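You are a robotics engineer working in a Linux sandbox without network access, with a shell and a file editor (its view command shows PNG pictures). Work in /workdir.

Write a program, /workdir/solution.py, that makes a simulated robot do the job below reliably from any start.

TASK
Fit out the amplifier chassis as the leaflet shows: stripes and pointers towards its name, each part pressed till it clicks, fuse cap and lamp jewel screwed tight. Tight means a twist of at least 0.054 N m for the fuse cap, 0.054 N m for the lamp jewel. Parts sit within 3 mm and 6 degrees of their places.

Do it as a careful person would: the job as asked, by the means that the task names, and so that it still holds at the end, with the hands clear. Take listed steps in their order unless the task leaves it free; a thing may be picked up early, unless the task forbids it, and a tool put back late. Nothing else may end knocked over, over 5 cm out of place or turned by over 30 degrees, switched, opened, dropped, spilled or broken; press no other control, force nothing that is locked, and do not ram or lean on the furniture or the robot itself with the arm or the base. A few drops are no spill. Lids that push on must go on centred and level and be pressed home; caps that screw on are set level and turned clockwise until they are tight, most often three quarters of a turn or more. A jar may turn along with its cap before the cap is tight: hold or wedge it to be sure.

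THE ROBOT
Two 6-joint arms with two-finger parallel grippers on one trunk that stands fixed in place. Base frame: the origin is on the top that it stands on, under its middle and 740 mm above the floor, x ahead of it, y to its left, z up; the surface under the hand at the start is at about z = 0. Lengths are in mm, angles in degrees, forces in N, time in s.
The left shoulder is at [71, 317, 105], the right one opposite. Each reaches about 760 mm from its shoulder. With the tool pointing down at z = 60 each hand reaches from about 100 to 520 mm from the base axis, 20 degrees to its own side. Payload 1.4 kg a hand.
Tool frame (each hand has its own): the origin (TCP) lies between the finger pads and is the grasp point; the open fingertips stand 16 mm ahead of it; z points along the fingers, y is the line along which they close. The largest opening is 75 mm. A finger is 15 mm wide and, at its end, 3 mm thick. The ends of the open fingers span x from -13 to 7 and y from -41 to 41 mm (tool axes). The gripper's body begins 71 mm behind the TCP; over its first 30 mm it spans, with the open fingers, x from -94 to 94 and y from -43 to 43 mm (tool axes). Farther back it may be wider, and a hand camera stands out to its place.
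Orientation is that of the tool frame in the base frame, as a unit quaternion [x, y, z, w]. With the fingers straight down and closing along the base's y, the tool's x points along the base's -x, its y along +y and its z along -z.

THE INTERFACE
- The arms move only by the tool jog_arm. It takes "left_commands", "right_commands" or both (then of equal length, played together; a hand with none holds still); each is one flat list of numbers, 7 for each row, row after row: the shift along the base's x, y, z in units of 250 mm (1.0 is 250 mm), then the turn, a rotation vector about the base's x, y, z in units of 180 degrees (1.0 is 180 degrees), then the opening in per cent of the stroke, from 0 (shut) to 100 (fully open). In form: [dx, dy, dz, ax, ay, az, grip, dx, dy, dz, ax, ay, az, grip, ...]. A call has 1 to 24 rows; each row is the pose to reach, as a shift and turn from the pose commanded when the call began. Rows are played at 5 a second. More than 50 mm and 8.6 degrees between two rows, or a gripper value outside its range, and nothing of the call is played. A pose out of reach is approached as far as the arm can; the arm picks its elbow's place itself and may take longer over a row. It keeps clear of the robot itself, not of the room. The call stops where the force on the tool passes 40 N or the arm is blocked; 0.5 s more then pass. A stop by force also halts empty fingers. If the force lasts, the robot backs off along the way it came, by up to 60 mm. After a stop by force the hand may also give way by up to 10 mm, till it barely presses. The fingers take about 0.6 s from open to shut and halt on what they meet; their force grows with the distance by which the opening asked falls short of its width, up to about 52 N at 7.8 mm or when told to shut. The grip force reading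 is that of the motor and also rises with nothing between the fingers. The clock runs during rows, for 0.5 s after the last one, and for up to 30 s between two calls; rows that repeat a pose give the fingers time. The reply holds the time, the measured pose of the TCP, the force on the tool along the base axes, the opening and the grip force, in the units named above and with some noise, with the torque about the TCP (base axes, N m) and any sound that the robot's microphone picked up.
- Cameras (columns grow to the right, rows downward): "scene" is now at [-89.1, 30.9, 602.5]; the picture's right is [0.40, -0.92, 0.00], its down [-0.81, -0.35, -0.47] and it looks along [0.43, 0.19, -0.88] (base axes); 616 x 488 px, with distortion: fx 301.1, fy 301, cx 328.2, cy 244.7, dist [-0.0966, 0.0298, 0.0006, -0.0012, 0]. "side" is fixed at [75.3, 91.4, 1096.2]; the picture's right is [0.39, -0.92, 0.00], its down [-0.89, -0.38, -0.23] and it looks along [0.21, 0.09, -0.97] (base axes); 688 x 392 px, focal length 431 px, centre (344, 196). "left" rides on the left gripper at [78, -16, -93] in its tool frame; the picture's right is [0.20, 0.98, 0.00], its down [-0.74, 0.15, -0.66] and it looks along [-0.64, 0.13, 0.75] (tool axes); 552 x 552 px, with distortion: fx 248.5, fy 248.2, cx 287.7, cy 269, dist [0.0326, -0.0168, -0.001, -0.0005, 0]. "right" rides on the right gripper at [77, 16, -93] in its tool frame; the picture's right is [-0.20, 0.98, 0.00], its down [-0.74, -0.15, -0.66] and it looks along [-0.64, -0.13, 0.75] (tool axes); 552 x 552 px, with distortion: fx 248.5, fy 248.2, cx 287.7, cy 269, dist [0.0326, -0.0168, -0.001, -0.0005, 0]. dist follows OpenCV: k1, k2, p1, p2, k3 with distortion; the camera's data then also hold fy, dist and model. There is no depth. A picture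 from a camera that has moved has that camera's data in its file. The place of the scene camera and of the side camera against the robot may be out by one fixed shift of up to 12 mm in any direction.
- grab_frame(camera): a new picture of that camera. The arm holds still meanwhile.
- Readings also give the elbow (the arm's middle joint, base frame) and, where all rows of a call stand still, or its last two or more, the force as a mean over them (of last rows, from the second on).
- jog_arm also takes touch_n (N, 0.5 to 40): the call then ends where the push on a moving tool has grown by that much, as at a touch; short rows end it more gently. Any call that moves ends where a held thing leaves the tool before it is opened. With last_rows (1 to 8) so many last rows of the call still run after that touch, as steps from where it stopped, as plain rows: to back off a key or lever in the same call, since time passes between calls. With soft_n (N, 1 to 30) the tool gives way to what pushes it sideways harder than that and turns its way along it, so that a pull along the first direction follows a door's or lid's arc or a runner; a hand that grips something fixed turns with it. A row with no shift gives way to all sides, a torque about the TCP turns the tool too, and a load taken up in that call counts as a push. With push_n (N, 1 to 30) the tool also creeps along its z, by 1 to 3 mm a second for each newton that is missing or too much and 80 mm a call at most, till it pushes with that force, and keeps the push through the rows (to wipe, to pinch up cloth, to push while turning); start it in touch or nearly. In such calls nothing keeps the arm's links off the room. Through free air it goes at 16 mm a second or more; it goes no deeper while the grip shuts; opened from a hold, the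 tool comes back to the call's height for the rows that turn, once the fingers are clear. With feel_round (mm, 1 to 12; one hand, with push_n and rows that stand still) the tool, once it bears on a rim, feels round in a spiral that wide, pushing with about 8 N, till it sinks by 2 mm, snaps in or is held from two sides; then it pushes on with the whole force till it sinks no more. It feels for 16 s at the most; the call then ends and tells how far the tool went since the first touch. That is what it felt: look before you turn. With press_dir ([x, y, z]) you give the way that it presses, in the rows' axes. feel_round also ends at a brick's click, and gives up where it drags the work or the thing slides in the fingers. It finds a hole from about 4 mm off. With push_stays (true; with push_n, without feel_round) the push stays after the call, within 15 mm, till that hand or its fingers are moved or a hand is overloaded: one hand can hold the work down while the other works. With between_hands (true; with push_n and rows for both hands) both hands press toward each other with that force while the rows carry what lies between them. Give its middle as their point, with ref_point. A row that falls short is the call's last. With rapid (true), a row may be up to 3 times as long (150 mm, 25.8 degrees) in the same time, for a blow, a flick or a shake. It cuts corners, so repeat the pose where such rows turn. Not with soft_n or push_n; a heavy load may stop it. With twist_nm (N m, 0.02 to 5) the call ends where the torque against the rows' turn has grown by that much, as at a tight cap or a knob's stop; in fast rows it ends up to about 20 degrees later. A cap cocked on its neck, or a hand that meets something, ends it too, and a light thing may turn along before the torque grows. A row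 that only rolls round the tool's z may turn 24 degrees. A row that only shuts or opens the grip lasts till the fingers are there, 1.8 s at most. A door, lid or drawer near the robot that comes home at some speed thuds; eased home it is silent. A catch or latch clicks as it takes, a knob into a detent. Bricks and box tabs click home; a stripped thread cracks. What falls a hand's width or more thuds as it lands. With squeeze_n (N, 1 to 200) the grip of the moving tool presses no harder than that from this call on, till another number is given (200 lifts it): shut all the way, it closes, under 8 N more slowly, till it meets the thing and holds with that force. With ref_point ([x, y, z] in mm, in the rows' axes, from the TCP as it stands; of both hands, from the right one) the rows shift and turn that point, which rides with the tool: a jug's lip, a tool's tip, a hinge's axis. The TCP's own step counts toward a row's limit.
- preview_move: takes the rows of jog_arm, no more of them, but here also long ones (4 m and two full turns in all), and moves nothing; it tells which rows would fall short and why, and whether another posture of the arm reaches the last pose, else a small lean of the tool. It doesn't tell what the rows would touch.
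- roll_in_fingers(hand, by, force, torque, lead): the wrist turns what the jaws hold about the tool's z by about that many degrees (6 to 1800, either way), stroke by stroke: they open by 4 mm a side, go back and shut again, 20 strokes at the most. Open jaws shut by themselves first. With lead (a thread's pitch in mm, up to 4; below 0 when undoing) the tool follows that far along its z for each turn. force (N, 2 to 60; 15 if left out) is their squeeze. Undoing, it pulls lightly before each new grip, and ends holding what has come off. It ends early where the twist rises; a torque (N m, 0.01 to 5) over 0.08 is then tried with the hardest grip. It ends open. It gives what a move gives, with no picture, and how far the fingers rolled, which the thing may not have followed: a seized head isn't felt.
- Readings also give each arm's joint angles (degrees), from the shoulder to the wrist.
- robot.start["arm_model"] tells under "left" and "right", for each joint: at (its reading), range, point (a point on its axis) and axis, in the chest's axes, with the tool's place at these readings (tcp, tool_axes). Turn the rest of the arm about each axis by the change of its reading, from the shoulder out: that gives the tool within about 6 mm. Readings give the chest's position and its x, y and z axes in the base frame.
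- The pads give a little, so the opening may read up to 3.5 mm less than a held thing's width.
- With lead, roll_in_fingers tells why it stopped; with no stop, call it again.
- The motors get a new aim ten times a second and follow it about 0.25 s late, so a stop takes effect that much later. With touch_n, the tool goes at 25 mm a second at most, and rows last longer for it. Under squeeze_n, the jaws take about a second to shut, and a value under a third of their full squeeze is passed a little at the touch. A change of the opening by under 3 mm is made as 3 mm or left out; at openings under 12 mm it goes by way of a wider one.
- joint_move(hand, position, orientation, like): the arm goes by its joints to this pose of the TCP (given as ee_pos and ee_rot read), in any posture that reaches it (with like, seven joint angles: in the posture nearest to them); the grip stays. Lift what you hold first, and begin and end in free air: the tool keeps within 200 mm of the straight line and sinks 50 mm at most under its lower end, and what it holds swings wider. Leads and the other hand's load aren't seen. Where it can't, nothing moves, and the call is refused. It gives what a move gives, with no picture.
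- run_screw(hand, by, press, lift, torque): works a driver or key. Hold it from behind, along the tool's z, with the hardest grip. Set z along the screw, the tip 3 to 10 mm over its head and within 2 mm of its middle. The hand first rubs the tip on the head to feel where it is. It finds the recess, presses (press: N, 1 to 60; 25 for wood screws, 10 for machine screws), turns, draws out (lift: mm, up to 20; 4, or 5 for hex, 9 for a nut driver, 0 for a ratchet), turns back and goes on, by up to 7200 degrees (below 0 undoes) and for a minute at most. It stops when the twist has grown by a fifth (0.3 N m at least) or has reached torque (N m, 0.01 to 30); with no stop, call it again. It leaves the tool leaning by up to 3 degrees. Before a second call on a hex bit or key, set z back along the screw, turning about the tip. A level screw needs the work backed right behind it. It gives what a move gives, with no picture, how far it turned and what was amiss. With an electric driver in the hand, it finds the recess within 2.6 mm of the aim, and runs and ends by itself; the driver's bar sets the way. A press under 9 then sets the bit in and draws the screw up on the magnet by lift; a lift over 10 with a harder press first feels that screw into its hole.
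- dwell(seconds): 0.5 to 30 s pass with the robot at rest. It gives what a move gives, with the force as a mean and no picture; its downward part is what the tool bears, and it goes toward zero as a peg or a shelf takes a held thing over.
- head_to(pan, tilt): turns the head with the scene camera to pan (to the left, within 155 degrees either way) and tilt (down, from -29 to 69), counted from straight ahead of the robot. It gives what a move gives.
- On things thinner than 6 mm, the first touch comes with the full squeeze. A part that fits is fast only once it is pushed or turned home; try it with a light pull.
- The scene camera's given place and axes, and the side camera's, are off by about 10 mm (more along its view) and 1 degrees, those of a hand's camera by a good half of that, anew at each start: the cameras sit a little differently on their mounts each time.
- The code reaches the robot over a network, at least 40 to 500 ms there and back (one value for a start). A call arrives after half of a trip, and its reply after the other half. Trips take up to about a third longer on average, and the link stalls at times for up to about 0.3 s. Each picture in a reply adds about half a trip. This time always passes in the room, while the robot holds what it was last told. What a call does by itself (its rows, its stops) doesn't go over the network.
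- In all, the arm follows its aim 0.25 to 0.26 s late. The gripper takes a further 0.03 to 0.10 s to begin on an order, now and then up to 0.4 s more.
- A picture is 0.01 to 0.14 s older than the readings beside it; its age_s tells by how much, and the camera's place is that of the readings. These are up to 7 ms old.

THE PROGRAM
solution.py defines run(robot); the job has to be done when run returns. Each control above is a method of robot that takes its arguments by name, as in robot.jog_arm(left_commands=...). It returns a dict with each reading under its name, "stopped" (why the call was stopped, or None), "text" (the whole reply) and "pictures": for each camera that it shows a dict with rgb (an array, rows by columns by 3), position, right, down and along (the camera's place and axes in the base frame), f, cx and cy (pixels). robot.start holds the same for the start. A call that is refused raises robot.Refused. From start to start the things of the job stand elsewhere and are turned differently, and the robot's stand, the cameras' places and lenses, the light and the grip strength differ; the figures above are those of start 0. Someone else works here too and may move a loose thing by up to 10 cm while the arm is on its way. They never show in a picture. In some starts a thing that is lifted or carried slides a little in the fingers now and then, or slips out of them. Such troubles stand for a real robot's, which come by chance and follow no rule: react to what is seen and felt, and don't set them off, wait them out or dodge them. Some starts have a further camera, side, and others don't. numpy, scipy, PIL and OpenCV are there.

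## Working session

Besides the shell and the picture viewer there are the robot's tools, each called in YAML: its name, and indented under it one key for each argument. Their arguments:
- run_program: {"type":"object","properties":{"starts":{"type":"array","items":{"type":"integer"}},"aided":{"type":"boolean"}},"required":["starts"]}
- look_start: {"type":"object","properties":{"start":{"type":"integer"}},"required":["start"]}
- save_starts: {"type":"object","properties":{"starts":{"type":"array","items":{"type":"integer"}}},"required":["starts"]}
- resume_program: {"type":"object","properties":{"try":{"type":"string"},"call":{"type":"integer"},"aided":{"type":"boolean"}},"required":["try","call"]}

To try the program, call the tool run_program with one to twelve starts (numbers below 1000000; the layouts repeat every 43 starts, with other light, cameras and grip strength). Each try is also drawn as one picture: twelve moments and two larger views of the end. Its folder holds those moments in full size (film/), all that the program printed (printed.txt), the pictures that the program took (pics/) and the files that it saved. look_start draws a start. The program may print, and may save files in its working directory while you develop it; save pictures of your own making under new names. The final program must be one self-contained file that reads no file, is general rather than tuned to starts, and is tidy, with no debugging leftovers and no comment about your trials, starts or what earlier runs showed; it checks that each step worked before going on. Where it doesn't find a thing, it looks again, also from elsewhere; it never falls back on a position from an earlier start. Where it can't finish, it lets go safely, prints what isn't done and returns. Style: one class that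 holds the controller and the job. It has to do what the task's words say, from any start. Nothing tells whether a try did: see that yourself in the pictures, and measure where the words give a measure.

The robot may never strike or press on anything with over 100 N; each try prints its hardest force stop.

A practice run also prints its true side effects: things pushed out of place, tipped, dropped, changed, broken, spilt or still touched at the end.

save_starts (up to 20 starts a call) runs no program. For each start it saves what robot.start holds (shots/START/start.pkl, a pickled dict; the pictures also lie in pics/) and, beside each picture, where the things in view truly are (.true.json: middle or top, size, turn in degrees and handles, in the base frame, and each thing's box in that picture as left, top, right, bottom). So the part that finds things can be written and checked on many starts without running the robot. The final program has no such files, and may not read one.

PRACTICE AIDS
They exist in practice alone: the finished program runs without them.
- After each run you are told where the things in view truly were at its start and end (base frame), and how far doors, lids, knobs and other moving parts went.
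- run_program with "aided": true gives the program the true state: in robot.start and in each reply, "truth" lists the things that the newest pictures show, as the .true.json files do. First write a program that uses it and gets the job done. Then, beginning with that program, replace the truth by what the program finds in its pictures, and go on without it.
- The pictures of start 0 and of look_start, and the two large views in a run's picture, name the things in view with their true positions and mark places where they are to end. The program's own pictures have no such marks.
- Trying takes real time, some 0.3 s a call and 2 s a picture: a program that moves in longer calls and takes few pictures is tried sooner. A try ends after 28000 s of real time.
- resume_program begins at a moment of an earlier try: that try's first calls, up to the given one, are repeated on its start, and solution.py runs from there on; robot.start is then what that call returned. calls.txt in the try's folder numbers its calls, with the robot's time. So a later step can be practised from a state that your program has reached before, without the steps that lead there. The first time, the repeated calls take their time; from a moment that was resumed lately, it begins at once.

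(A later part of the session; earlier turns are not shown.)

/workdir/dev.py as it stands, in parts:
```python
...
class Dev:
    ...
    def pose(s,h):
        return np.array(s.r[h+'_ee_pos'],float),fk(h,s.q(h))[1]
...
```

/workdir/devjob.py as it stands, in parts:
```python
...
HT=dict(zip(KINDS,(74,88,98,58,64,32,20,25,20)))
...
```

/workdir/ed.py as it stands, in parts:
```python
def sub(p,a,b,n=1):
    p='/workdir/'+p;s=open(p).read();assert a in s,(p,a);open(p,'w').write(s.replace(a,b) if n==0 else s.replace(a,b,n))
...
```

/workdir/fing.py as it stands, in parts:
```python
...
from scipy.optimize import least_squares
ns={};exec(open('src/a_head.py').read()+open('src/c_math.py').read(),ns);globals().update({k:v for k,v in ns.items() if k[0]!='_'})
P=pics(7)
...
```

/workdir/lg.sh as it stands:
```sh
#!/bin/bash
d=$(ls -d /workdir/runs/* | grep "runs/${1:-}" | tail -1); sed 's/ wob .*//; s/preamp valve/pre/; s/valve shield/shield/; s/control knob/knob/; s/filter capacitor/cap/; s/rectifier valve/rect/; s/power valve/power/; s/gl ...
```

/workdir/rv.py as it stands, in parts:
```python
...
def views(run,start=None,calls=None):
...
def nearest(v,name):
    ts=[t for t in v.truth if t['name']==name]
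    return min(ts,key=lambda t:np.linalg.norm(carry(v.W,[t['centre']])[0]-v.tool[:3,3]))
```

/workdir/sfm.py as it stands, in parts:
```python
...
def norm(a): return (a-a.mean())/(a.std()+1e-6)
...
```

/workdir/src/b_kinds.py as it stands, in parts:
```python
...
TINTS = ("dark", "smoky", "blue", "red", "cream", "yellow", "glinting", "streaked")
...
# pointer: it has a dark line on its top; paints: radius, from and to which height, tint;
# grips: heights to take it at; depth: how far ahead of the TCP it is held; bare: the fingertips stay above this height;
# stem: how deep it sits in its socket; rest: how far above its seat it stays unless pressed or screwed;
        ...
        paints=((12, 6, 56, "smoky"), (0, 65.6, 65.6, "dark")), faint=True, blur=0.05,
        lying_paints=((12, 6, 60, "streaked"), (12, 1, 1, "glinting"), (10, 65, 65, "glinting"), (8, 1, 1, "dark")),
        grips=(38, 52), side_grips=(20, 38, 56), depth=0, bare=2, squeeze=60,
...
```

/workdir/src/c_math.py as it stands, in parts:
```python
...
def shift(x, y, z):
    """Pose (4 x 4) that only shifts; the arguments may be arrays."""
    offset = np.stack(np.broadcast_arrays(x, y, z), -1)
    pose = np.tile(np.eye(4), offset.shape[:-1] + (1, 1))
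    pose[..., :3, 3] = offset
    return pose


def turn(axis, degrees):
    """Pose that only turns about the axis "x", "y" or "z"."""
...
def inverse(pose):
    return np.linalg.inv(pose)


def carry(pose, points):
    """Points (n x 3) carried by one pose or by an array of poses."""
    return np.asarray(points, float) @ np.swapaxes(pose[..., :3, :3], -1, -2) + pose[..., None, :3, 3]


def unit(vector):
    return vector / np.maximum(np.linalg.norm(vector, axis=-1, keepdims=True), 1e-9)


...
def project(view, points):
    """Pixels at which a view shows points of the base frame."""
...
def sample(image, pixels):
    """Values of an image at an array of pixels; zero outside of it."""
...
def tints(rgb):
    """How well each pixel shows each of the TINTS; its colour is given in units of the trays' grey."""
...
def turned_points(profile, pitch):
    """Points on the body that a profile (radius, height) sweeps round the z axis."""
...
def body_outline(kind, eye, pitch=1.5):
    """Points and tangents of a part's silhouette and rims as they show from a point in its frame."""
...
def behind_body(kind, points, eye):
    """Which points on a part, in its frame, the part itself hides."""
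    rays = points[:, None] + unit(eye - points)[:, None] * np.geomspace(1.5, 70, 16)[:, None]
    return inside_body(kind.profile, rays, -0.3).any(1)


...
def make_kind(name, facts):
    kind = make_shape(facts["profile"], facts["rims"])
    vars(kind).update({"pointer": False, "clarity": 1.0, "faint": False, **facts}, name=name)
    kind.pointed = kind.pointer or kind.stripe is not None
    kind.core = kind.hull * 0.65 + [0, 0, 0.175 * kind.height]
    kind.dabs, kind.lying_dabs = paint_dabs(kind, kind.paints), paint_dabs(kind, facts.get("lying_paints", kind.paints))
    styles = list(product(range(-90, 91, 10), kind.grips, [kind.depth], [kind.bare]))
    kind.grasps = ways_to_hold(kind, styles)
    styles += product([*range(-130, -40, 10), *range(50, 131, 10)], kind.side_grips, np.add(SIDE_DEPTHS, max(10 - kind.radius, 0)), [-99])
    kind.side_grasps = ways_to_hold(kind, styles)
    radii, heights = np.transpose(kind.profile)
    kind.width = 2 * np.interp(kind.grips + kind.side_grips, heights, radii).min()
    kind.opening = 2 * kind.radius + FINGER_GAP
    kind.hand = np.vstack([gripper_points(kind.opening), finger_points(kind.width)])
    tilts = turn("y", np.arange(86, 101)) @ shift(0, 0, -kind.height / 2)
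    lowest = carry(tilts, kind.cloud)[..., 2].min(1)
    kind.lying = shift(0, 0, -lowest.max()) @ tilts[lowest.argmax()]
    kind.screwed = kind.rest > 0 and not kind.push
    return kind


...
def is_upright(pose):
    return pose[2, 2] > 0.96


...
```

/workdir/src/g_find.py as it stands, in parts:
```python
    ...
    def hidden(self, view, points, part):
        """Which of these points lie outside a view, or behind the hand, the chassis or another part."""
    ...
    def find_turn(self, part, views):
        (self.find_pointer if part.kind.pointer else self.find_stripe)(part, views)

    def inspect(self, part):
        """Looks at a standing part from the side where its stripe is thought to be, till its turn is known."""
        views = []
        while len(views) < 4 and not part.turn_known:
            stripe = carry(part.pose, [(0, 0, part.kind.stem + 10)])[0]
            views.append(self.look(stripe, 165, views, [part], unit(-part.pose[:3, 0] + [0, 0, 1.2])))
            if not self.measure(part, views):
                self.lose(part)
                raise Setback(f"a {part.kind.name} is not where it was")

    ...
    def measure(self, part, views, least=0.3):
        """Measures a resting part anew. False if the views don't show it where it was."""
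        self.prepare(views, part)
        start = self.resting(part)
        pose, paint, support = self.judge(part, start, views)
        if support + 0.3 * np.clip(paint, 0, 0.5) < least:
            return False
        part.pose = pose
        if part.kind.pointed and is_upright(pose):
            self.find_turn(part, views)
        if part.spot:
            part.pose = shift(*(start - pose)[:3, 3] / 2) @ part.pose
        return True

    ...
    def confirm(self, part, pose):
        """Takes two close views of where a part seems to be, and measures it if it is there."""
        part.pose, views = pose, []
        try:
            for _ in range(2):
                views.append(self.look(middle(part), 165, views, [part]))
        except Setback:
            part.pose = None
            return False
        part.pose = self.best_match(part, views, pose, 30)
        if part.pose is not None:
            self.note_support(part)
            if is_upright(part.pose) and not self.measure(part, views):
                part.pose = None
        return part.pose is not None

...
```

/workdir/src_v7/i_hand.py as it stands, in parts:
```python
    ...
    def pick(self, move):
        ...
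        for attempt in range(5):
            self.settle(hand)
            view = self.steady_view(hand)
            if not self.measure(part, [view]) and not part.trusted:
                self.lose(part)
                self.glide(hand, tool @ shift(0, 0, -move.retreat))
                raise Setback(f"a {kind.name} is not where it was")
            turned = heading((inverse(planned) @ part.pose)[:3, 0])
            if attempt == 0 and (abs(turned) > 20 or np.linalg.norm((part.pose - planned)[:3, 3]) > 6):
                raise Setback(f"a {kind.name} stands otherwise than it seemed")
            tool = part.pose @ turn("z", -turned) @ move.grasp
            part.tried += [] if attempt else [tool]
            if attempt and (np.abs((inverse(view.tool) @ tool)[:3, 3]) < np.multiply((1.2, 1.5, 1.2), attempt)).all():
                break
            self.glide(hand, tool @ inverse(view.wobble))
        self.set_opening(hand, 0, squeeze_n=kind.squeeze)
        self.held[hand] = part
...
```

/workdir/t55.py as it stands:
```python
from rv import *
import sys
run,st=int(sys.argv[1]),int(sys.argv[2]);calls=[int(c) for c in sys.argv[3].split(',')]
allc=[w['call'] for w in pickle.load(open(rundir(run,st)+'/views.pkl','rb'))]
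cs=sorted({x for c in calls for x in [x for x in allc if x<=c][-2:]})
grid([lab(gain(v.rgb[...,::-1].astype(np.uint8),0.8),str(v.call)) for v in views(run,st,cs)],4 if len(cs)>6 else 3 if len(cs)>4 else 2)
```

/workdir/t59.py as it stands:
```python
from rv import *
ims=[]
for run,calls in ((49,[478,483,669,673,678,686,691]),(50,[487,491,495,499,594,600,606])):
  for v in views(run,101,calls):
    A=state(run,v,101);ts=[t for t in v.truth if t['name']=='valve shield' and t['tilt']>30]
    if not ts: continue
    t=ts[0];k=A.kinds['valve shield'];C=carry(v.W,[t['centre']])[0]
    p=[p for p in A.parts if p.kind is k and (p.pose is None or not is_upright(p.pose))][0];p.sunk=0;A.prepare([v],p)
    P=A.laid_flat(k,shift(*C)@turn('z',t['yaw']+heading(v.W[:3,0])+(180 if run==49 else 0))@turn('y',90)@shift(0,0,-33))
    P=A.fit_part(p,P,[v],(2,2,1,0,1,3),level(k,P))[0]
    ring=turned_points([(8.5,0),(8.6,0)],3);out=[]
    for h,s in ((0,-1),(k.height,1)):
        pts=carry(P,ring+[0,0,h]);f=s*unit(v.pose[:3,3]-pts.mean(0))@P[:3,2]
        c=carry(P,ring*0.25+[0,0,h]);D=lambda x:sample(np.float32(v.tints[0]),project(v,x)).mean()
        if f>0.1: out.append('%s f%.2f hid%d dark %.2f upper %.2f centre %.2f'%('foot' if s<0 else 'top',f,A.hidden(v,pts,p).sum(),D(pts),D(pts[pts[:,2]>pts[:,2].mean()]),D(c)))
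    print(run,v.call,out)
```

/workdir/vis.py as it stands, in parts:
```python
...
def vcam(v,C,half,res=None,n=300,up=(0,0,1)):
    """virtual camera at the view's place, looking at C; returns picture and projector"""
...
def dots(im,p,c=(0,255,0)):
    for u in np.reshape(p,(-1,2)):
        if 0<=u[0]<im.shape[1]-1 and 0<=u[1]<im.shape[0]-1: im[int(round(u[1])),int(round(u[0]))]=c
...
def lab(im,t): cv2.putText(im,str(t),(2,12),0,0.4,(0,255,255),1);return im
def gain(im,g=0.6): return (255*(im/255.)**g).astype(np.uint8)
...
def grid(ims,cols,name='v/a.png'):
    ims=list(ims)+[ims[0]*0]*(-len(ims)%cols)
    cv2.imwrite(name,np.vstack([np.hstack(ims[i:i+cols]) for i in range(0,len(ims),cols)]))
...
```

```bash
cd /workdir && sed -i "s/t\['yaw'\]+heading/t['yaw']+90+heading/; s/(180 if run==49 else 0)/(180 if run==49 else 0)/" t59.py && python3 t59.py
```

```text
49 478 ['foot f0.20 hid0 dark 0.19 upper 0.33 centre 0.00']
49 483 []
49 669 ['top f0.63 hid0 dark 0.24 upper 0.09 centre 1.00']
49 673 ['top f0.31 hid0 dark 0.05 upper 0.00 centre 1.00']
49 678 ['foot f0.40 hid0 dark 0.73 upper 1.00 centre 0.00']
49 686 []
49 691 ['top f0.36 hid0 dark 0.19 upper 0.11 centre 0.99']
50 487 []
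50 491 ['foot f0.64 hid8 dark 1.00 upper 1.00 centre 1.00']
50 495 ['foot f0.17 hid0 dark 0.16 upper 0.26 centre 0.00']
50 499 ['top f0.25 hid0 dark 0.89 upper 0.82 centre 1.00']
50 594 ['foot f0.62 hid0 dark 0.89 upper 1.00 centre 0.91']
50 600 ['foot f0.67 hid0 dark 0.83 upper 1.00 centre 1.00']
50 606 ['foot f0.68 hid0 dark 0.82 upper 1.00 centre 1.00']
```

```bash
cd /workdir && cat > /tmp/e5.py <<'EOF'
import sys; sys.path.insert(0,'/workdir')
from ed import *
sub('src/g_find.py','''    def inspect(self, part):''','''    def find_mouth(self, part, views):
        """Turns a lying tube's pose end for end if the views show its wide, dark mouth at its other end."""
        kind, votes = part.kind, 0
        for view, end in product(views, (-1, 1)):
            ring = carry(part.pose, turned_points([(kind.mouth, 0), (kind.mouth, 0.1)], 3) + [0, 0, kind.height * (end > 0)])
            arc = ring[ring[:, 2] > ring[:, 2].mean()]
            if end * unit(view.pose[:3, 3] - ring.mean(0)) @ part.pose[:3, 2] > 0.3 and not self.hidden(view, arc, part).any():
                votes += end * (sample(np.float32(view.tints[TINTS.index("dark")]), project(view, arc)).mean() - 0.5)
        if votes > 0:
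            part.pose = part.pose @ shift(0, 0, kind.height) @ turn("y", 180)

    def inspect(self, part):''')
sub('src/g_find.py','''            self.find_turn(part, views)
        if part.spot:''','''            self.find_turn(part, views)
        if part.kind.mouth and not is_upright(pose):
            self.find_mouth(part, views)
        if part.spot:''')
sub('src/g_find.py','''            if is_upright(part.pose) and not self.measure(part, views):''','''            if (is_upright(part.pose) or part.kind.mouth) and not self.measure(part, views):''')
sub('src/c_math.py','"faint": False,','"faint": False, "mouth": 0,')
sub('src/b_kinds.py','''(8, 1, 1, "dark")),''','''(8, 1, 1, "dark")), mouth=8.5,''')
sub('src/i_hand.py','''            if attempt == 0 and (abs(turned) > 20 or np.linalg.norm((part.pose - planned)[:3, 3]) > 6):''','''            moved = np.linalg.norm((part.pose - planned)[:3, 3])
            if moved > 15 or attempt == 0 and (abs(turned) > 20 or moved > 6):''')
sub('src/b_kinds.py','''# grips: heights''','''# lying_paints: those that it shows when it lies, if others; faint: its paints are easily mistaken for the furniture's;
# mouth: a radius that is dark at its open foot and light at its top;
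# grips: heights''')
EOF
python3 /tmp/e5.py; python3 build.py; ./full.sh "A.most=12"; cat solution.py
```

```text
import sys; sys.path.insert(0,'/workdir')
from devjob import *
def run(robot):
    A=Dev(robot)
    A.most=12
    A.go(A.work)
```

run_program:
  starts: [105,106,107,108,109,110]
  aided: true

```text
start 105: the program ran to its end; ended at 1908 s after 786 calls; force stops 0; side effects: none; picture: runs/051_start105/film.png
truly, at the start (base frame, mm): filter capacitor middle [340.0, 590.0, 44.0], turned -87.0 degrees; filter capacitor middle [340.0, 430.0, 44.0], turned -80.0 degrees; rectifier valve middle [417.0, 590.0, 56.0], turned -83.0 degrees; power valve middle [417.0, 510.0, 51.0], turned -97.0 degrees; power valve middle [417.0, 430.0, 51.0], turned -95.0 degrees; preamp valve middle [263.0, 590.0, 38.0], turned -81.0 degrees; preamp valve middle [263.0, 510.0, 38.0], turned -102.0 degrees; preamp valve middle [263.0, 430.0, 38.0], turned -82.0 degrees; valve shield middle [417.0, -30.0, 37.0], turned -83.0 degrees; valve shield middle [417.0, -110.0, 37.0], turned -91.0 degrees; valve shield middle [417.0, -190.0, 37.0], turned -95.0 degrees; control knob middle [340.0, -30.0, 15.0], turned -95.0 degrees; control knob middle [340.0, -110.0, 15.0], turned -96.0 degrees; control knob middle [340.0, -190.0, 15.0], turned -91.0 degrees; fuse cap middle [263.0, -110.0, 18.0], turned -90.0 degrees; lamp jewel middle [263.0, -190.0, 15.0], turned -90.0 degrees
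truly, at the end (base frame, mm): filter capacitor middle [412.0, 231.0, 87.0], turned -90.0 degrees; filter capacitor middle [412.0, 169.0, 87.0], turned -90.0 degrees; rectifier valve middle [340.0, 308.0, 99.0], turned -91.0 degrees; power valve middle [340.0, 240.0, 94.0], turned -89.0 degrees; power valve middle [340.0, 172.0, 94.0], turned -90.0 degrees; preamp valve middle [270.0, 270.0, 81.0], turned -90.0 degrees; preamp valve middle [270.0, 218.0, 81.0], turned -91.0 degrees; valve shield middle [270.0, 322.0, 80.0], turned -122.0 degrees; valve shield middle [270.0, 270.0, 80.0], turned -110.0 degrees; valve shield middle [270.0, 218.0, 80.0], turned -45.0 degrees; control knob middle [270.0, 168.0, 60.0], turned -89.0 degrees; control knob middle [270.0, 122.0, 60.0], turned -91.0 degrees; control knob middle [270.0, 76.0, 60.0], turned -90.0 degrees; fuse cap middle [336.0, 117.0, 75.0], turned 91.0 degrees; lamp jewel middle [324.0, 72.0, 61.0], turned 80.0 degrees; valve tray middle [340.0, 510.0, 10.0], turned -90.0 degrees
the chassis is fitted out
done 17

start 106: the program ran to its end; ended at 2338 s after 985 calls; force stops 0; side effects: none; picture: runs/051_start106/film.png
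truly, at the start (base frame, mm): filter capacitor middle [351.0, 429.0, 42.0], turned -19.0 degrees; filter capacitor middle [340.0, 230.0, 44.0], turned -80.0 degrees; rectifier valve middle [429.0, 430.0, 25.0], turned -43.0 degrees; power valve middle [422.0, 355.0, 21.0], turned -83.0 degrees; power valve middle [417.0, 230.0, 51.0], turned -95.0 degrees; preamp valve middle [263.0, 390.0, 38.0], turned -81.0 degrees; preamp valve middle [263.0, 310.0, 38.0], turned -102.0 degrees; preamp valve middle [263.0, 230.0, 38.0], turned -82.0 degrees; valve shield middle [417.0, -230.0, 37.0], turned -83.0 degrees; valve shield middle [417.0, -310.0, 37.0], turned -91.0 degrees; valve shield middle [417.0, -390.0, 37.0], turned -95.0 degrees; control knob middle [340.0, -230.0, 15.0], turned -95.0 degrees; control knob middle [340.0, -310.0, 15.0], turned -96.0 degrees; control knob middle [340.0, -390.0, 15.0], turned -91.0 degrees; fuse cap middle [263.0, -310.0, 18.0], turned -90.0 degrees; lamp jewel middle [263.0, -390.0, 15.0], turned -90.0 degrees
truly, at the end (base frame, mm): filter capacitor middle [411.0, 31.0, 87.0], turned -90.0 degrees; filter capacitor middle [411.0, -31.0, 87.0], turned -90.0 degrees; rectifier valve middle [340.0, 108.0, 99.0], turned -91.0 degrees; power valve middle [340.0, 40.0, 94.0], turned -86.0 degrees; power valve middle [340.0, -28.0, 94.0], turned -90.0 degrees; preamp valve middle [270.0, 18.0, 81.0], turned -92.0 degrees; preamp valve middle [270.0, 122.0, 81.0], turned -88.0 degrees; preamp valve middle [270.0, 70.0, 81.0], turned -90.0 degrees; valve shield middle [270.0, 122.0, 80.0], turned -52.0 degrees; valve shield middle [270.0, 70.0, 80.0], turned -90.0 degrees; valve shield middle [270.0, 18.0, 80.0], turned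 -63.0 degrees; control knob middle [270.0, -32.0, 60.0], turned -91.0 degrees; control knob middle [270.0, -78.0, 60.0], turned -90.0 degrees; control knob middle [270.0, -124.0, 60.0], turned -88.0 degrees; fuse cap middle [336.0, -83.0, 75.0], turned -90.0 degrees; lamp jewel middle [324.0, -128.0, 61.0], turned -29.0 degrees
the chassis is fitted out
done 17

start 107: the program ran to its end; ended at 2032 s after 914 calls; force stops 0; side effects: none; picture: runs/051_start107/film.png
truly, at the start (base frame, mm): filter capacitor middle [274.0, 622.0, 21.0], turned -84.0 degrees; filter capacitor middle [290.0, 430.0, 44.0], turned -80.0 degrees; rectifier valve middle [367.0, 590.0, 56.0], turned -83.0 degrees; power valve middle [367.0, 510.0, 51.0], turned -97.0 degrees; power valve middle [367.0, 430.0, 51.0], turned -95.0 degrees; preamp valve middle [213.0, 590.0, 38.0], turned -81.0 degrees; preamp valve middle [213.0, 510.0, 38.0], turned -102.0 degrees; preamp valve middle [213.0, 430.0, 38.0], turned -82.0 degrees; valve shield middle [367.0, -30.0, 37.0], turned -83.0 degrees; valve shield middle [367.0, -110.0, 37.0], turned -91.0 degrees; valve shield middle [367.0, -190.0, 37.0], turned -95.0 degrees; control knob middle [290.0, -30.0, 15.0], turned -95.0 degrees; control knob middle [290.0, -110.0, 15.0], turned -96.0 degrees; control knob middle [290.0, -190.0, 15.0], turned -91.0 degrees; fuse cap middle [213.0, -110.0, 18.0], turned -90.0 degrees; lamp jewel middle [213.0, -190.0, 15.0], turned -90.0 degrees
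truly, at the end (base frame, mm): filter capacitor middle [362.0, 231.0, 87.0], turned -89.0 degrees; filter capacitor middle [362.0, 169.0, 87.0], turned -90.0 degrees; rectifier valve middle [290.0, 308.0, 99.0], turned -89.0 degrees; power valve middle [290.0, 240.0, 94.0], turned -89.0 degrees; power valve middle [290.0, 172.0, 94.0], turned -90.0 degrees; preamp valve middle [220.0, 218.0, 81.0], turned -92.0 degrees; preamp valve middle [220.0, 270.0, 81.0], turned -91.0 degrees; preamp valve middle [220.0, 322.0, 81.0], turned -91.0 degrees; valve shield middle [220.0, 322.0, 80.0], turned -3.0 degrees; valve shield middle [220.0, 270.0, 80.0], turned 10.0 degrees; valve shield middle [220.0, 218.0, 80.0], turned -96.0 degrees; control knob middle [220.0, 168.0, 60.0], turned -90.0 degrees; control knob middle [220.0, 122.0, 60.0], turned -90.0 degrees; control knob middle [220.0, 76.0, 60.0], turned -90.0 degrees; fuse cap middle [286.0, 117.0, 75.0], turned 129.0 degrees; lamp jewel middle [274.0, 72.0, 61.0], turned -131.0 degrees
a control knob is not where it was
the chassis is fitted out
done 17

start 108: the program ran to its end; ended at 2076 s after 852 calls; force stops 0; side effects: none; picture: runs/051_start108/film.png
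truly, at the start (base frame, mm): filter capacitor middle [340.0, 640.0, 44.0], turned -87.0 degrees; filter capacitor middle [340.0, 480.0, 44.0], turned -80.0 degrees; rectifier valve middle [410.0, 673.0, 23.0], turned -72.0 degrees; power valve middle [417.0, 560.0, 51.0], turned -97.0 degrees; power valve middle [417.0, 480.0, 51.0], turned -95.0 degrees; preamp valve middle [263.0, 640.0, 38.0], turned -81.0 degrees; preamp valve middle [263.0, 560.0, 38.0], turned -102.0 degrees; preamp valve middle [263.0, 480.0, 38.0], turned -82.0 degrees; valve shield middle [418.0, 22.0, 37.0], turned -83.0 degrees; valve shield middle [418.0, -58.0, 37.0], turned -90.0 degrees; valve shield middle [419.0, -138.0, 37.0], turned -94.0 degrees; control knob middle [341.0, 22.0, 15.0], turned -95.0 degrees; control knob middle [341.0, -58.0, 15.0], turned -96.0 degrees; control knob middle [342.0, -138.0, 15.0], turned -91.0 degrees; fuse cap middle [264.0, -58.0, 18.0], turned -90.0 degrees; lamp jewel middle [265.0, -138.0, 15.0], turned -90.0 degrees
truly, at the end (base frame, mm): filter capacitor middle [412.0, 281.0, 87.0], turned -90.0 degrees; filter capacitor middle [412.0, 219.0, 87.0], turned -90.0 degrees; rectifier valve middle [340.0, 358.0, 99.0], turned -91.0 degrees; power valve middle [340.0, 290.0, 94.0], turned -90.0 degrees; power valve middle [340.0, 222.0, 94.0], turned -89.0 degrees; preamp valve middle [270.0, 372.0, 81.0], turned -89.0 degrees; preamp valve middle [270.0, 320.0, 81.0], turned -89.0 degrees; preamp valve middle [270.0, 268.0, 81.0], turned -91.0 degrees; valve shield middle [270.0, 372.0, 80.0], turned -52.0 degrees; valve shield middle [270.0, 320.0, 80.0], turned -61.0 degrees; valve shield middle [270.0, 268.0, 80.0], turned -12.0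 degrees; control knob middle [270.0, 218.0, 60.0], turned -91.0 degrees; control knob middle [270.0, 172.0, 60.0], turned -89.0 degrees; control knob middle [270.0, 126.0, 60.0], turned -90.0 degrees; fuse cap middle [336.0, 167.0, 75.0], turned -49.0 degrees; lamp jewel middle [324.0, 122.0, 61.0], turned 91.0 degrees
the chassis is fitted out
done 17

start 109: the program ran to its end; ended at 2121 s after 933 calls; force stops 0; side effects: none; picture: runs/051_start109/film.png
truly, at the start (base frame, mm): filter capacitor middle [351.0, 622.0, 23.0], turned -82.0 degrees; filter capacitor middle [340.0, 430.0, 44.0], turned -80.0 degrees; rectifier valve middle [417.0, 590.0, 56.0], turned -83.0 degrees; power valve middle [417.0, 510.0, 51.0], turned -97.0 degrees; power valve middle [417.0, 430.0, 51.0], turned -95.0 degrees; preamp valve middle [263.0, 590.0, 38.0], turned -81.0 degrees; preamp valve middle [263.0, 510.0, 38.0], turned -102.0 degrees; preamp valve middle [263.0, 430.0, 38.0], turned -82.0 degrees; valve shield middle [417.0, -30.0, 37.0], turned -83.0 degrees; valve shield middle [417.0, -110.0, 37.0], turned -91.0 degrees; valve shield middle [417.0, -190.0, 37.0], turned -95.0 degrees; control knob middle [340.0, -30.0, 15.0], turned -95.0 degrees; control knob middle [340.0, -110.0, 15.0], turned -96.0 degrees; control knob middle [340.0, -190.0, 15.0], turned -91.0 degrees; fuse cap middle [263.0, -110.0, 18.0], turned -90.0 degrees; lamp jewel middle [263.0, -190.0, 15.0], turned -90.0 degrees
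truly, at the end (base frame, mm): filter capacitor middle [412.0, 231.0, 87.0], turned -90.0 degrees; filter capacitor middle [411.0, 169.0, 87.0], turned -90.0 degrees; rectifier valve middle [339.0, 308.0, 99.0], turned -91.0 degrees; power valve middle [340.0, 240.0, 94.0], turned -90.0 degrees; power valve middle [340.0, 172.0, 94.0], turned -90.0 degrees; preamp valve middle [270.0, 322.0, 81.0], turned -88.0 degrees; preamp valve middle [270.0, 218.0, 81.0], turned -92.0 degrees; preamp valve middle [270.0, 270.0, 81.0], turned -89.0 degrees; valve shield middle [270.0, 322.0, 80.0], turned -162.0 degrees; valve shield middle [270.0, 270.0, 80.0], turned -110.0 degrees; valve shield middle [270.0, 218.0, 80.0], turned -15.0 degrees; control knob middle [270.0, 168.0, 60.0], turned -90.0 degrees; control knob middle [270.0, 122.0, 60.0], turned -90.0 degrees; control knob middle [270.0, 76.0, 60.0], turned -91.0 degrees; fuse cap middle [336.0, 117.0, 75.0], turned -58.0 degrees; lamp jewel middle [324.0, 72.0, 61.0], turned 11.0 degrees
a filter capacitor is not where it was
the left hand is caught on something
a lamp jewel is not where it was
the chassis is fitted out
done 17

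start 110: the program ran to its end; ended at 2220 s after 915 calls; force stops 0; side effects: none; picture: runs/051_start110/film.png
truly, at the start (base frame, mm): filter capacitor middle [290.0, 490.0, 44.0], turned -87.0 degrees; filter capacitor middle [290.0, 330.0, 44.0], turned -80.0 degrees; rectifier valve middle [367.0, 490.0, 56.0], turned -83.0 degrees; power valve middle [367.0, 410.0, 51.0], turned -97.0 degrees; power valve middle [367.0, 330.0, 51.0], turned -95.0 degrees; preamp valve middle [213.0, 490.0, 38.0], turned -81.0 degrees; preamp valve middle [213.0, 410.0, 38.0], turned -102.0 degrees; preamp valve middle [213.0, 330.0, 38.0], turned -82.0 degrees; valve shield middle [367.0, -130.0, 37.0], turned -83.0 degrees; valve shield middle [367.0, -210.0, 37.0], turned -91.0 degrees; valve shield middle [367.0, -290.0, 37.0], turned -95.0 degrees; control knob middle [290.0, -130.0, 15.0], turned -95.0 degrees; control knob middle [290.0, -210.0, 15.0], turned -96.0 degrees; control knob middle [290.0, -290.0, 15.0], turned -91.0 degrees; fuse cap middle [213.0, -210.0, 18.0], turned -90.0 degrees; lamp jewel middle [213.0, -290.0, 15.0], turned -90.0 degrees
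truly, at the end (base frame, mm): filter capacitor middle [362.0, 131.0, 87.0], turned -90.0 degrees; filter capacitor middle [361.0, 69.0, 87.0], turned -90.0 degrees; rectifier valve middle [290.0, 208.0, 99.0], turned -90.0 degrees; power valve middle [290.0, 140.0, 94.0], turned -90.0 degrees; power valve middle [289.0, 72.0, 94.0], turned -90.0 degrees; preamp valve middle [220.0, 118.0, 81.0], turned -91.0 degrees; preamp valve middle [220.0, 170.0, 81.0], turned -89.0 degrees; valve shield middle [220.0, 222.0, 80.0], turned 67.0 degrees; valve shield middle [220.0, 170.0, 80.0], turned -110.0 degrees; valve shield middle [220.0, 118.0, 80.0], turned 19.0 degrees; control knob middle [220.0, 68.0, 60.0], turned -89.0 degrees; control knob middle [220.0, 22.0, 60.0], turned -91.0 degrees; control knob middle [220.0, -24.0, 60.0], turned -90.0 degrees; fuse cap middle [286.0, 17.0, 75.0], turned -59.0 degrees; lamp jewel middle [274.0, -28.0, 61.0], turned -39.0 degrees; teal t-shirt middle [290.0, -490.0, 27.0], its own corners (two of the hem, then the upper outer ends) [[313.0, -541.0, 8.0], [284.0, -486.0, 7.0], [352.0, -458.0, 6.0], [175.0, -534.0, 7.0]], the middle of its top edge [255.0, -445.0, 7.0], 22% lying open
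a valve shield sits too badly in the fingers
a control knob is not where it was
the chassis is fitted out
done 17
```

```bash
cd /workdir; for s in 107 109 110; do echo "--- $s"; W=170 ./lg.sh "051_start$s\$" | grep -v settle | grep -B7 -A6 SETBACK; done
```

```text
--- 107
 819 1805s gap [-1 -1.1 -0.7] F [0.2 -1.5 14]
 820 1806s press True [-0.4 -0.5 0.4]
 822 1809s === seat 15 knob cpu 124
 822 1809s plan knob [0.3 -310 -44.4] left cost 6.7 tilt 10 az -160 h 23 yaw 0 final 0.1s
 822 1809s plan knob [0.3 -390.1 -45] right cost 16.4 tilt 0 az -10 h 23 yaw 40 via [-160 -280 -50] 0.4s
 822 1809s PICK left knob at [0.3 -310 -44.4] yaw -7 | err [0.3 0 0.6] T -6 tilt 0 foot -45
 826 1819s m False 0.01 0.04 knob at [0.3 -310 -44.4] yaw -7 | err [72.1 16 0.6] T 0 tilt 0 foot -45 known marks 0
 827 1821s SETBACK a knob is not where it was
 827 1821s === seat 15 knob cpu 125
 827 1821s LOCATE knob [0.3 -310 -44.4]
 837 1844s match knob at [-72.8 -325 -44.4] yaw -0.8 | err [-0.8 0 0.6] T 0 tilt 0 foot -45
 845 1859s match knob at [-72.5 -324.3 -44.2] yaw -0.8 | err [-0.5 0.7 0.8] T 0 tilt 0 foot -45
 845 1859s m True 0.85 0.62 knob at [-72.5 -324.3 -44.2] yaw 0.1 | err [-0.5 0.7 0.8] T 0 tilt 0 foot -45 known marks 5
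 845 1859s plan knob [-72.5 -324.3 -44.2] left cost 7.1 tilt 0 az -30 h 23 yaw 0 final 0.1s
--- 109
 81 189s gap [-0.5 0.4 -1.9] F [0.2 -1 14.2]
 82 191s press True [-0.4 -1.6 0]
 84 194s === seat 1 cap cpu 45
 84 194s plan cap [-24.7 438.7 -22.7] left cost 40.9 tilt 90 az -180 h 68 yaw 0 via [-111.9 509.7 -33.6] 3.9s
 84 194s PICK left cap at [-24.7 438.7 -22.7] yaw 144 tilt 92.7 head -26 | err [-2.4 0.7 2.6] T 8 tilt 92 foot -46
 89 211s m True 0.41 0.41 cap at [-23.3 438.7 -23.6] yaw 139.7 tilt 91.9 head -26 | err [-1 0.8 2.2] T 8 tilt 92 foot -46 marks 0
 92 217s m False 0.04 0.00 cap at [-23.3 438.7 -23.6] yaw 139.7 tilt 91.9 head -26 | err [-1 0.8 2.2] T 8 tilt 92 foot -46 marks 0
 93 219s SETBACK a cap is not where it was
 93 219s === seat 1 cap cpu 51
 93 219s LOCATE cap [-23.3 438.7 -23.6]
 102 234s match cap at [-25.2 441.2 -28.6] yaw -33.2 tilt 90 head -27 | err [-3.2 2.4 -1.6] T 8 tilt 92 foot -46
 110 256s match cap at [-23.6 440.1 -28.4] yaw 153.6 tilt 90.2 head -26 | err [-1.5 1.7 -1.5] T 8 tilt 92 foot -46
 110 256s plan cap [-23.6 440.1 -28.4] left cost 49.7 tilt 110 az -180 h 63 yaw 350 via [-51.9 479.7 -33.6] 2.7s
 110 256s PICK left cap at [-23.6 440.1 -28.4] yaw 153.6 tilt 90.2 head -26 | err [-1.5 1.7 -1.5] T 8 tilt 92 foot -46
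 115 280s m True 0.66 0.44 cap at [-26 439.3 -26.8] yaw 153.3 tilt 92.7 head -27 | err [-4.1 0.4 -1.5] T 8 tilt 92 foot -46 marks 0
 120 293s SETBACK the left hand is caught on something
 120 293s === seat 1 cap cpu 70
 121 295s plan cap [-26 439.3 -26.8] left cost 57.6 tilt 100 az -180 h 26 yaw 350 via [-61.9 479.7 -33.6] 4.1s
 121 295s PICK left cap at [-26 439.3 -26.8] yaw 153.3 tilt 92.7 head -27 | err [-4.1 0.4 -1.5] T 8 tilt 92 foot -46
 125 307s m True 0.66 0.49 cap at [-24.4 437.8 -26.8] yaw 153.5 tilt 91.5 head -26 | err [-2.1 0.6 -0.8] T 7 tilt 92 foot -46 marks 0
 131 321s m True 0.69 0.47 cap at [-24.1 437.6 -26] yaw 154 tilt 91.6 head -26 | err [-1.9 0.4 -0.1] T 6 tilt 92 foot -46 marks 0
 137 335s m True 0.69 0.48 cap at [-24.3 437.4 -26.4] yaw 154.1 tilt 91.3 head -26 | err [-2 0.3 -0.2] T 5 tilt 92 foot -46 marks 0
--
 672 1540s stroke [3 2 2 8] z [-3.5 -81.9 32.8] open 20.9
 681 1560s stroke [27 9 20 20] z [-4.3 -81.9 30.6] open 20.9
 690 1579s stroke [23 7 23 21] z [-4.1 -82.3 30.1] open 20.9
 692 1582s === seat 12 jewel cpu 150
 692 1582s plan jewel [-77.4 -390.7 -45] right cost 11.2 tilt 0 az -240 h 18 yaw 50 final 0.1s
 692 1582s PICK right jewel at [-77.4 -390.7 -45] yaw 0 tilt 0
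 699 1604s m False 0.00 0.03 jewel at [-77.2 -390.9 -45] yaw 0 | err [1.5 -95.9 0] T 1 tilt 0 foot -45 marks 0
 700 1606s SETBACK a jewel is not where it was
 700 1606s === seat 12 jewel cpu 151
 700 1606s LOCATE jewel [-77.2 -390.9 -45]
 709 1621s match jewel at [-78.4 -295.7 -44.8] yaw -0.4 | err [-0.4 -0.7 0.2] T 1 tilt 0 foot -45
 718 1638s match jewel at [-78.8 -295.1 -44.6] yaw -0.4 | err [-0.8 -0.1 0.4] T 1 tilt 0 foot -45
 718 1638s m True 0.87 0.66 jewel at [-78.9 -295.1 -44.6] yaw -0.4 | err [-0.9 -0.1 0.4] T 1 tilt 0 foot -45 marks 2
 718 1638s plan jewel [-78.9 -295.1 -44.6] left cost 10.6 tilt 0 az -150 h 18 yaw 100 final 0.2s
--- 110
 293 701s lower [0.7 1.8 12] F [-7.4 -1.7 14.8]
 298 713s held shield at [-69.7 120.9 64.3] yaw 30.1 | err [0.4 1.9 11.3] T 30 tilt 1 foot 52 sup 0.47 0.41 apart 2.1 marks 6
 301 726s lower [2.2 2.6 12.2] F [-5.1 -1.1 12.3]
 305 735s held shield at [-71.6 119.8 63.5] yaw 30.1 tilt 0.2 | err [-0.5 1.8 11.5] T 30 tilt 1 foot 51 sup 0.45 0.40 apart 4.1 marks 6
 308 748s lower [-0.3 1.5 11.9] F [-8.8 -2.2 14.8]
 312 757s held shield at [-68.9 122.1 63.8] yaw 30 | err [0.1 1.1 11.8] T 30 tilt 1 foot 52 sup 0.32 0.40 apart 2.8 marks 6
 315 770s lower [0.4 3.7 12.2] F [-7.2 -1.6 12.8]
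 316 774s SETBACK a shield sits too badly in the fingers
 316 774s === seat 8 shield cpu 65
 317 775s PUT [50 350 -45] yaw 320
 323 797s held shield at [49.2 349.3 -26.4] yaw -39.9 tilt 0.4 | err [1.4 -0.8 6.6] T -40 tilt 1 foot -34 sup 0.35 0.47 apart 4.8 SLID [0.3 -0.3 -5.5 0.1 0.3 0] marks 0
 329 812s held shield at [51.5 349.4 -37.9] yaw -40 tilt 0.8 | err [1.1 -0.5 7.1] T -40 tilt 1 foot -45 sup 0.53 0.49 apart 0.2 marks 0
 331 818s lower [3.1 -0.8 6.8] F [-1.5 0.8 4]
 336 824s m True 0.32 0.55 shield at [48.8 349.3 -45] yaw -40.2 | err [-0.2 1.3 0] T -40 tilt 0 foot -45 marks 0
--
 861 2097s gap [-0.4 0.7 -1.3] F [-0.9 -0.3 15.6]
 861 2097s gap [-0.4 0.7 -1.3] F [-0.9 -0.3 15.6]
 862 2100s press True [0.5 0.6 0.3]
 864 2103s === seat 16 knob cpu 111
 864 2103s plan knob [-0.6 -390.9 -43.9] right cost 5.6 tilt 0 az 90 h 23 yaw 0 final 0.1s
 864 2103s PICK right knob at [-0.6 -390.9 -43.9] yaw -1.4 | err [-0.6 -0.9 1.1] T -1 tilt 0 foot -45
 868 2112s m False 0.01 0.06 knob at [-0.6 -390.9 -43.9] yaw -1.4 | err [-43.5 -34.1 1.1] T -1 tilt 0 foot -45 known marks 0
 869 2114s SETBACK a knob is not where it was
 869 2114s === seat 16 knob cpu 112
 869 2114s LOCATE knob [-0.6 -390.9 -43.9]
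 878 2130s match knob at [42.5 -357.5 -44.3] yaw -0.2 | err [-0.5 -0.5 0.7] T -1 tilt 0 foot -45
 886 2147s match knob at [42.8 -358.4 -45.1] yaw -0.2 | err [-0.2 -1.4 -0.1] T -1 tilt 0 foot -45
 886 2147s m True 0.87 0.63 knob at [42.8 -358.4 -45.1] yaw -1 | err [-0.2 -1.4 -0.1] T -1 tilt 0 foot -45 known marks 0
 886 2147s plan knob [42.8 -358.4 -45.1] right cost 6.4 tilt 0 az 50 h 23 yaw 0 final 0.1s
```

```bash
cd /workdir && W=190 ./lg.sh '051_start110$' | awk '$1>=268 && $1<=375' | grep -v "settle\|gap"; python3 t55.py 51 109 89,92,115; echo; W=190 ./lg.sh '051_start109$' | awk '$1>=110 && $1<=125'; sed -n '/^ *11[6-9] \|^ *120 /p' runs/051_start109/calls.txt | cut -c1-250
```

```text
 268 630s === seat 8 shield cpu 55
 268 630s plan shield [76.5 -230.3 -44.9] left cost 14.9 tilt 30 az -180 h 39 yaw 30 final 1.2s
 268 630s plan shield [76.3 -310 -44.8] right cost 17.2 tilt 20 az 30 h 51 yaw 20 via [-40 -100 0] 1.2s
 268 630s plan shield [76.1 -389.8 -44.7] right cost 17.2 tilt 20 az 0 h 51 yaw 50 via [-40 -100 0] 1.1s
 268 630s PICK left shield at [76.5 -230.3 -44.9] yaw -0.1 | err [-0.5 -0.3 0.1] T 7 tilt 0 foot -45
 273 647s m True 0.37 0.51 shield at [75.7 -228.8 -44.9] yaw -0.1 | err [-1.4 1.2 0.1] T 7 tilt 0 foot -45 marks 0
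 276 654s m True 0.31 0.48 shield at [76.8 -229 -45] yaw -0.1 | err [-0.2 1 0] T 7 tilt 0 foot -45 marks 0
 281 667s m True 0.37 0.46 shield at [77.6 -229.7 -44.9] yaw -0.1 | err [0.7 0.3 0.1] T 7 tilt 0 foot -45 marks 0
 284 672s opening 26.4
 284 672s PUT [-70 122 -1.5] yaw 30
 287 681s held shield at [-70.2 121.2 85] yaw 30.1 tilt 0.4 | err [1.6 1.4 7] T 31 tilt 2 foot 77 sup 0.28 0.33 apart 4.4 SLID [-0.2 0.8 7.2 -0.1 -0.2 0] marks 6
 290 688s held shield at [-72 119.6 68.7] yaw 29.8 tilt 0.7 | err [0.1 1.9 11.7] T 30 tilt 2 foot 56 sup 0.36 0.44 apart 5.5 SLID [-1.3 0.6 4.8 -0.2 0.1 0] marks 6
 293 701s lower [0.7 1.8 12] F [-7.4 -1.7 14.8]
 298 713s held shield at [-69.7 120.9 64.3] yaw 30.1 | err [0.4 1.9 11.3] T 30 tilt 1 foot 52 sup 0.47 0.41 apart 2.1 marks 6
 301 726s lower [2.2 2.6 12.2] F [-5.1 -1.1 12.3]
 305 735s held shield at [-71.6 119.8 63.5] yaw 30.1 tilt 0.2 | err [-0.5 1.8 11.5] T 30 tilt 1 foot 51 sup 0.45 0.40 apart 4.1 marks 6
 308 748s lower [-0.3 1.5 11.9] F [-8.8 -2.2 14.8]
 312 757s held shield at [-68.9 122.1 63.8] yaw 30 | err [0.1 1.1 11.8] T 30 tilt 1 foot 52 sup 0.32 0.40 apart 2.8 marks 6
 315 770s lower [0.4 3.7 12.2] F [-7.2 -1.6 12.8]
 316 774s SETBACK a shield sits too badly in the fingers
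 316 774s === seat 8 shield cpu 65
 317 775s PUT [50 350 -45] yaw 320
 323 797s held shield at [49.2 349.3 -26.4] yaw -39.9 tilt 0.4 | err [1.4 -0.8 6.6] T -40 tilt 1 foot -34 sup 0.35 0.47 apart 4.8 SLID [0.3 -0.3 -5.5 0.1 0.3 0] marks 0
 329 812s held shield at [51.5 349.4 -37.9] yaw -40 tilt 0.8 | err [1.1 -0.5 7.1] T -40 tilt 1 foot -45 sup 0.53 0.49 apart 0.2 marks 0
 331 818s lower [3.1 -0.8 6.8] F [-1.5 0.8 4]
 336 824s m True 0.32 0.55 shield at [48.8 349.3 -45] yaw -40.2 | err [-0.2 1.3 0] T -40 tilt 0 foot -45 marks 0
 336 824s plan shield [48.8 349.3 -45] left cost 8 tilt 10 az -230 h 38 yaw 150 final 0.2s
 336 824s plan shield [76.5 -310 -44.8] right cost 18.1 tilt 10 az 70 h 52 yaw 0 via [-40 -100 0] 1.2s
 336 824s plan shield [76.3 -389.9 -44.7] right cost 18.2 tilt 30 az 0 h 51 yaw 60 via [-40 -100 0] 1.1s
 336 824s PICK left shield at [48.8 349.3 -45] yaw -40.2 | err [-0.2 1.3 0] T -40 tilt 0 foot -45
 342 844s m True 0.55 0.37 shield at [48.4 348.3 -45] yaw -40.2 | err [-0.6 0.3 0] T -40 tilt 0 foot -45 marks 0
 345 850s m True 0.13 0.34 shield at [48.1 348.7 -45] yaw -40.2 | err [-0.9 0.6 0] T -40 tilt 0 foot -45 marks 0
 348 856s opening 26.7
 348 856s PUT [-70 122 -1.5] yaw 150
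 352 867s held shield at [-69.3 121.8 84.9] yaw 150 | err [0.7 -1.2 -1.1] T 156 tilt 1 foot 85 sup 0.35 0.30 apart 1.2 marks 5
 355 874s held shield at [-69.3 121.3 65] yaw 150.1 tilt 0.2 | err [0.7 -0.7 -1] T 157 tilt 1 foot 65 sup 0.35 0.31 apart 1.1 marks 4
 358 887s lower [0.5 -0.7 0] F [0.3 0.5 1.9]
 363 898s ! heard: snap
 364 900s press True [-0.4 -1 -1.3]
 366 904s === seat 9 shield cpu 74
 366 904s plan shield [76.5 -310.1 -44.8] right cost 17.3 tilt 10 az 60 h 52 yaw 10 via [-40 -100 0] 1.1s
 366 904s plan shield [76.3 -389.9 -44.7] right cost 17.5 tilt 20 az -10 h 51 yaw 70 via [-40 -100 0] 1.1s
 366 904s PICK right shield at [76.5 -310.1 -44.8] yaw -0.1 | err [-0.5 0 0.2] T -1 tilt 0 foot -45
 372 924s m True 0.28 0.37 shield at [77 -309.9 -45] yaw -0.1 | err [0 0.1 0] T -1 tilt 0 foot -45 marks 5
 375 931s m True 0.57 0.36 shield at [77 -310.3 -44.8] yaw -0.1 | err [-0.1 -0.3 0.2] T -1 tilt 0 foot -45 marks 0

 110 256s match cap at [-23.6 440.1 -28.4] yaw 153.6 tilt 90.2 head -26 | err [-1.5 1.7 -1.5] T 8 tilt 92 foot -46
 110 256s plan cap [-23.6 440.1 -28.4] left cost 49.7 tilt 110 az -180 h 63 yaw 350 via [-51.9 479.7 -33.6] 2.7s
 110 256s PICK left cap at [-23.6 440.1 -28.4] yaw 153.6 tilt 90.2 head -26 | err [-1.5 1.7 -1.5] T 8 tilt 92 foot -46
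 115 280s m True 0.66 0.44 cap at [-26 439.3 -26.8] yaw 153.3 tilt 92.7 head -27 | err [-4.1 0.4 -1.5] T 8 tilt 92 foot -46 marks 0
 120 293s settle [-0.5 0.7 7.7] [-0.4 0.6 7.2] [-0.4 0.7 6.6] [-0.3 0.6 7.6] q [-57.4 34.8 83.5 57.9 73.5 99.8]
 120 293s SETBACK the left hand is caught on something
 120 293s === seat 1 cap cpu 70
 121 295s plan cap [-26 439.3 -26.8] left cost 57.6 tilt 100 az -180 h 26 yaw 350 via [-61.9 479.7 -33.6] 4.1s
 121 295s PICK left cap at [-26 439.3 -26.8] yaw 153.3 tilt 92.7 head -27 | err [-4.1 0.4 -1.5] T 8 tilt 92 foot -46
 125 307s m True 0.66 0.49 cap at [-24.4 437.8 -26.8] yaw 153.5 tilt 91.5 head -26 | err [-2.1 0.6 -0.8] T 7 tilt 92 foot -46 marks 0
116 281.9 s jog_arm
117 285.2 s jog_arm
118 288.6 s jog_arm
119 292.0 s jog_arm
120 293.3 s jog_arm
```

View /workdir/v/a.png

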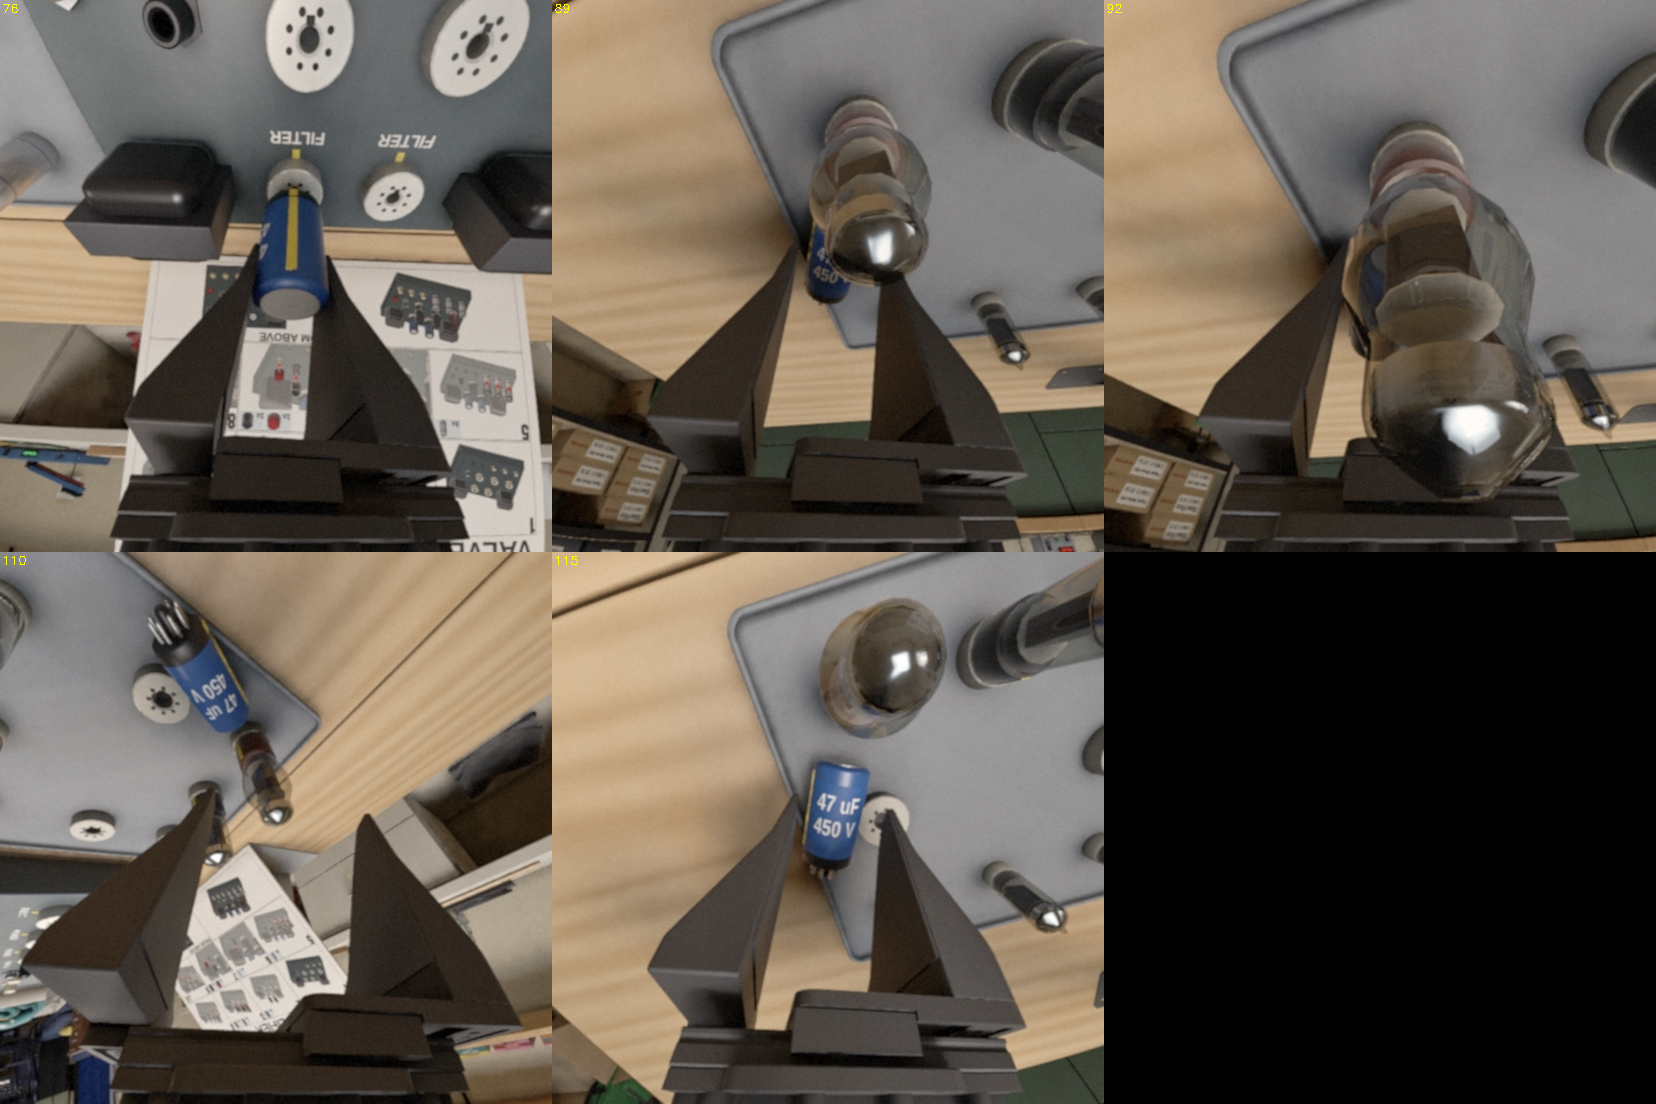

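```bash
cd /workdir && cat > t60.py <<'EOF'
from rv import *
import sys
name=sys.argv[1];k=make_kind(name,KINDS[name]);ims=[]
run,st,calls=sys.argv[2].split(':')
for v in views(int(run),int(st),[int(c) for c in calls.split(',')]):
    t=nearest(v,name);c=carry(v.W,[t['centre']])[0]
    for dz in map(float,sys.argv[3].split(',')):
        im,pr=vcam(v,c,max(k.height*0.65,22),n=400);im=gain(im,0.7)
        P=shift(*c)@shift(0,0,dz-devjob.HT[name]/2-(1 if name=='valve shield' else 0));e=carry(inverse(P),[v.pose[:3,3]])[0];p,_=body_outline(k,e);p=p[~behind_body(k,p,e)]
        if dz<50: dots(im,pr(carry(P,p)))
        ims.append(lab(im,f'{st} {v.call} dz{dz}'))
grid(ims,4)
EOF
python3 t60.py "valve shield" 51:110:287,290,329 99,0,7,12
```

```text
(no output)
```

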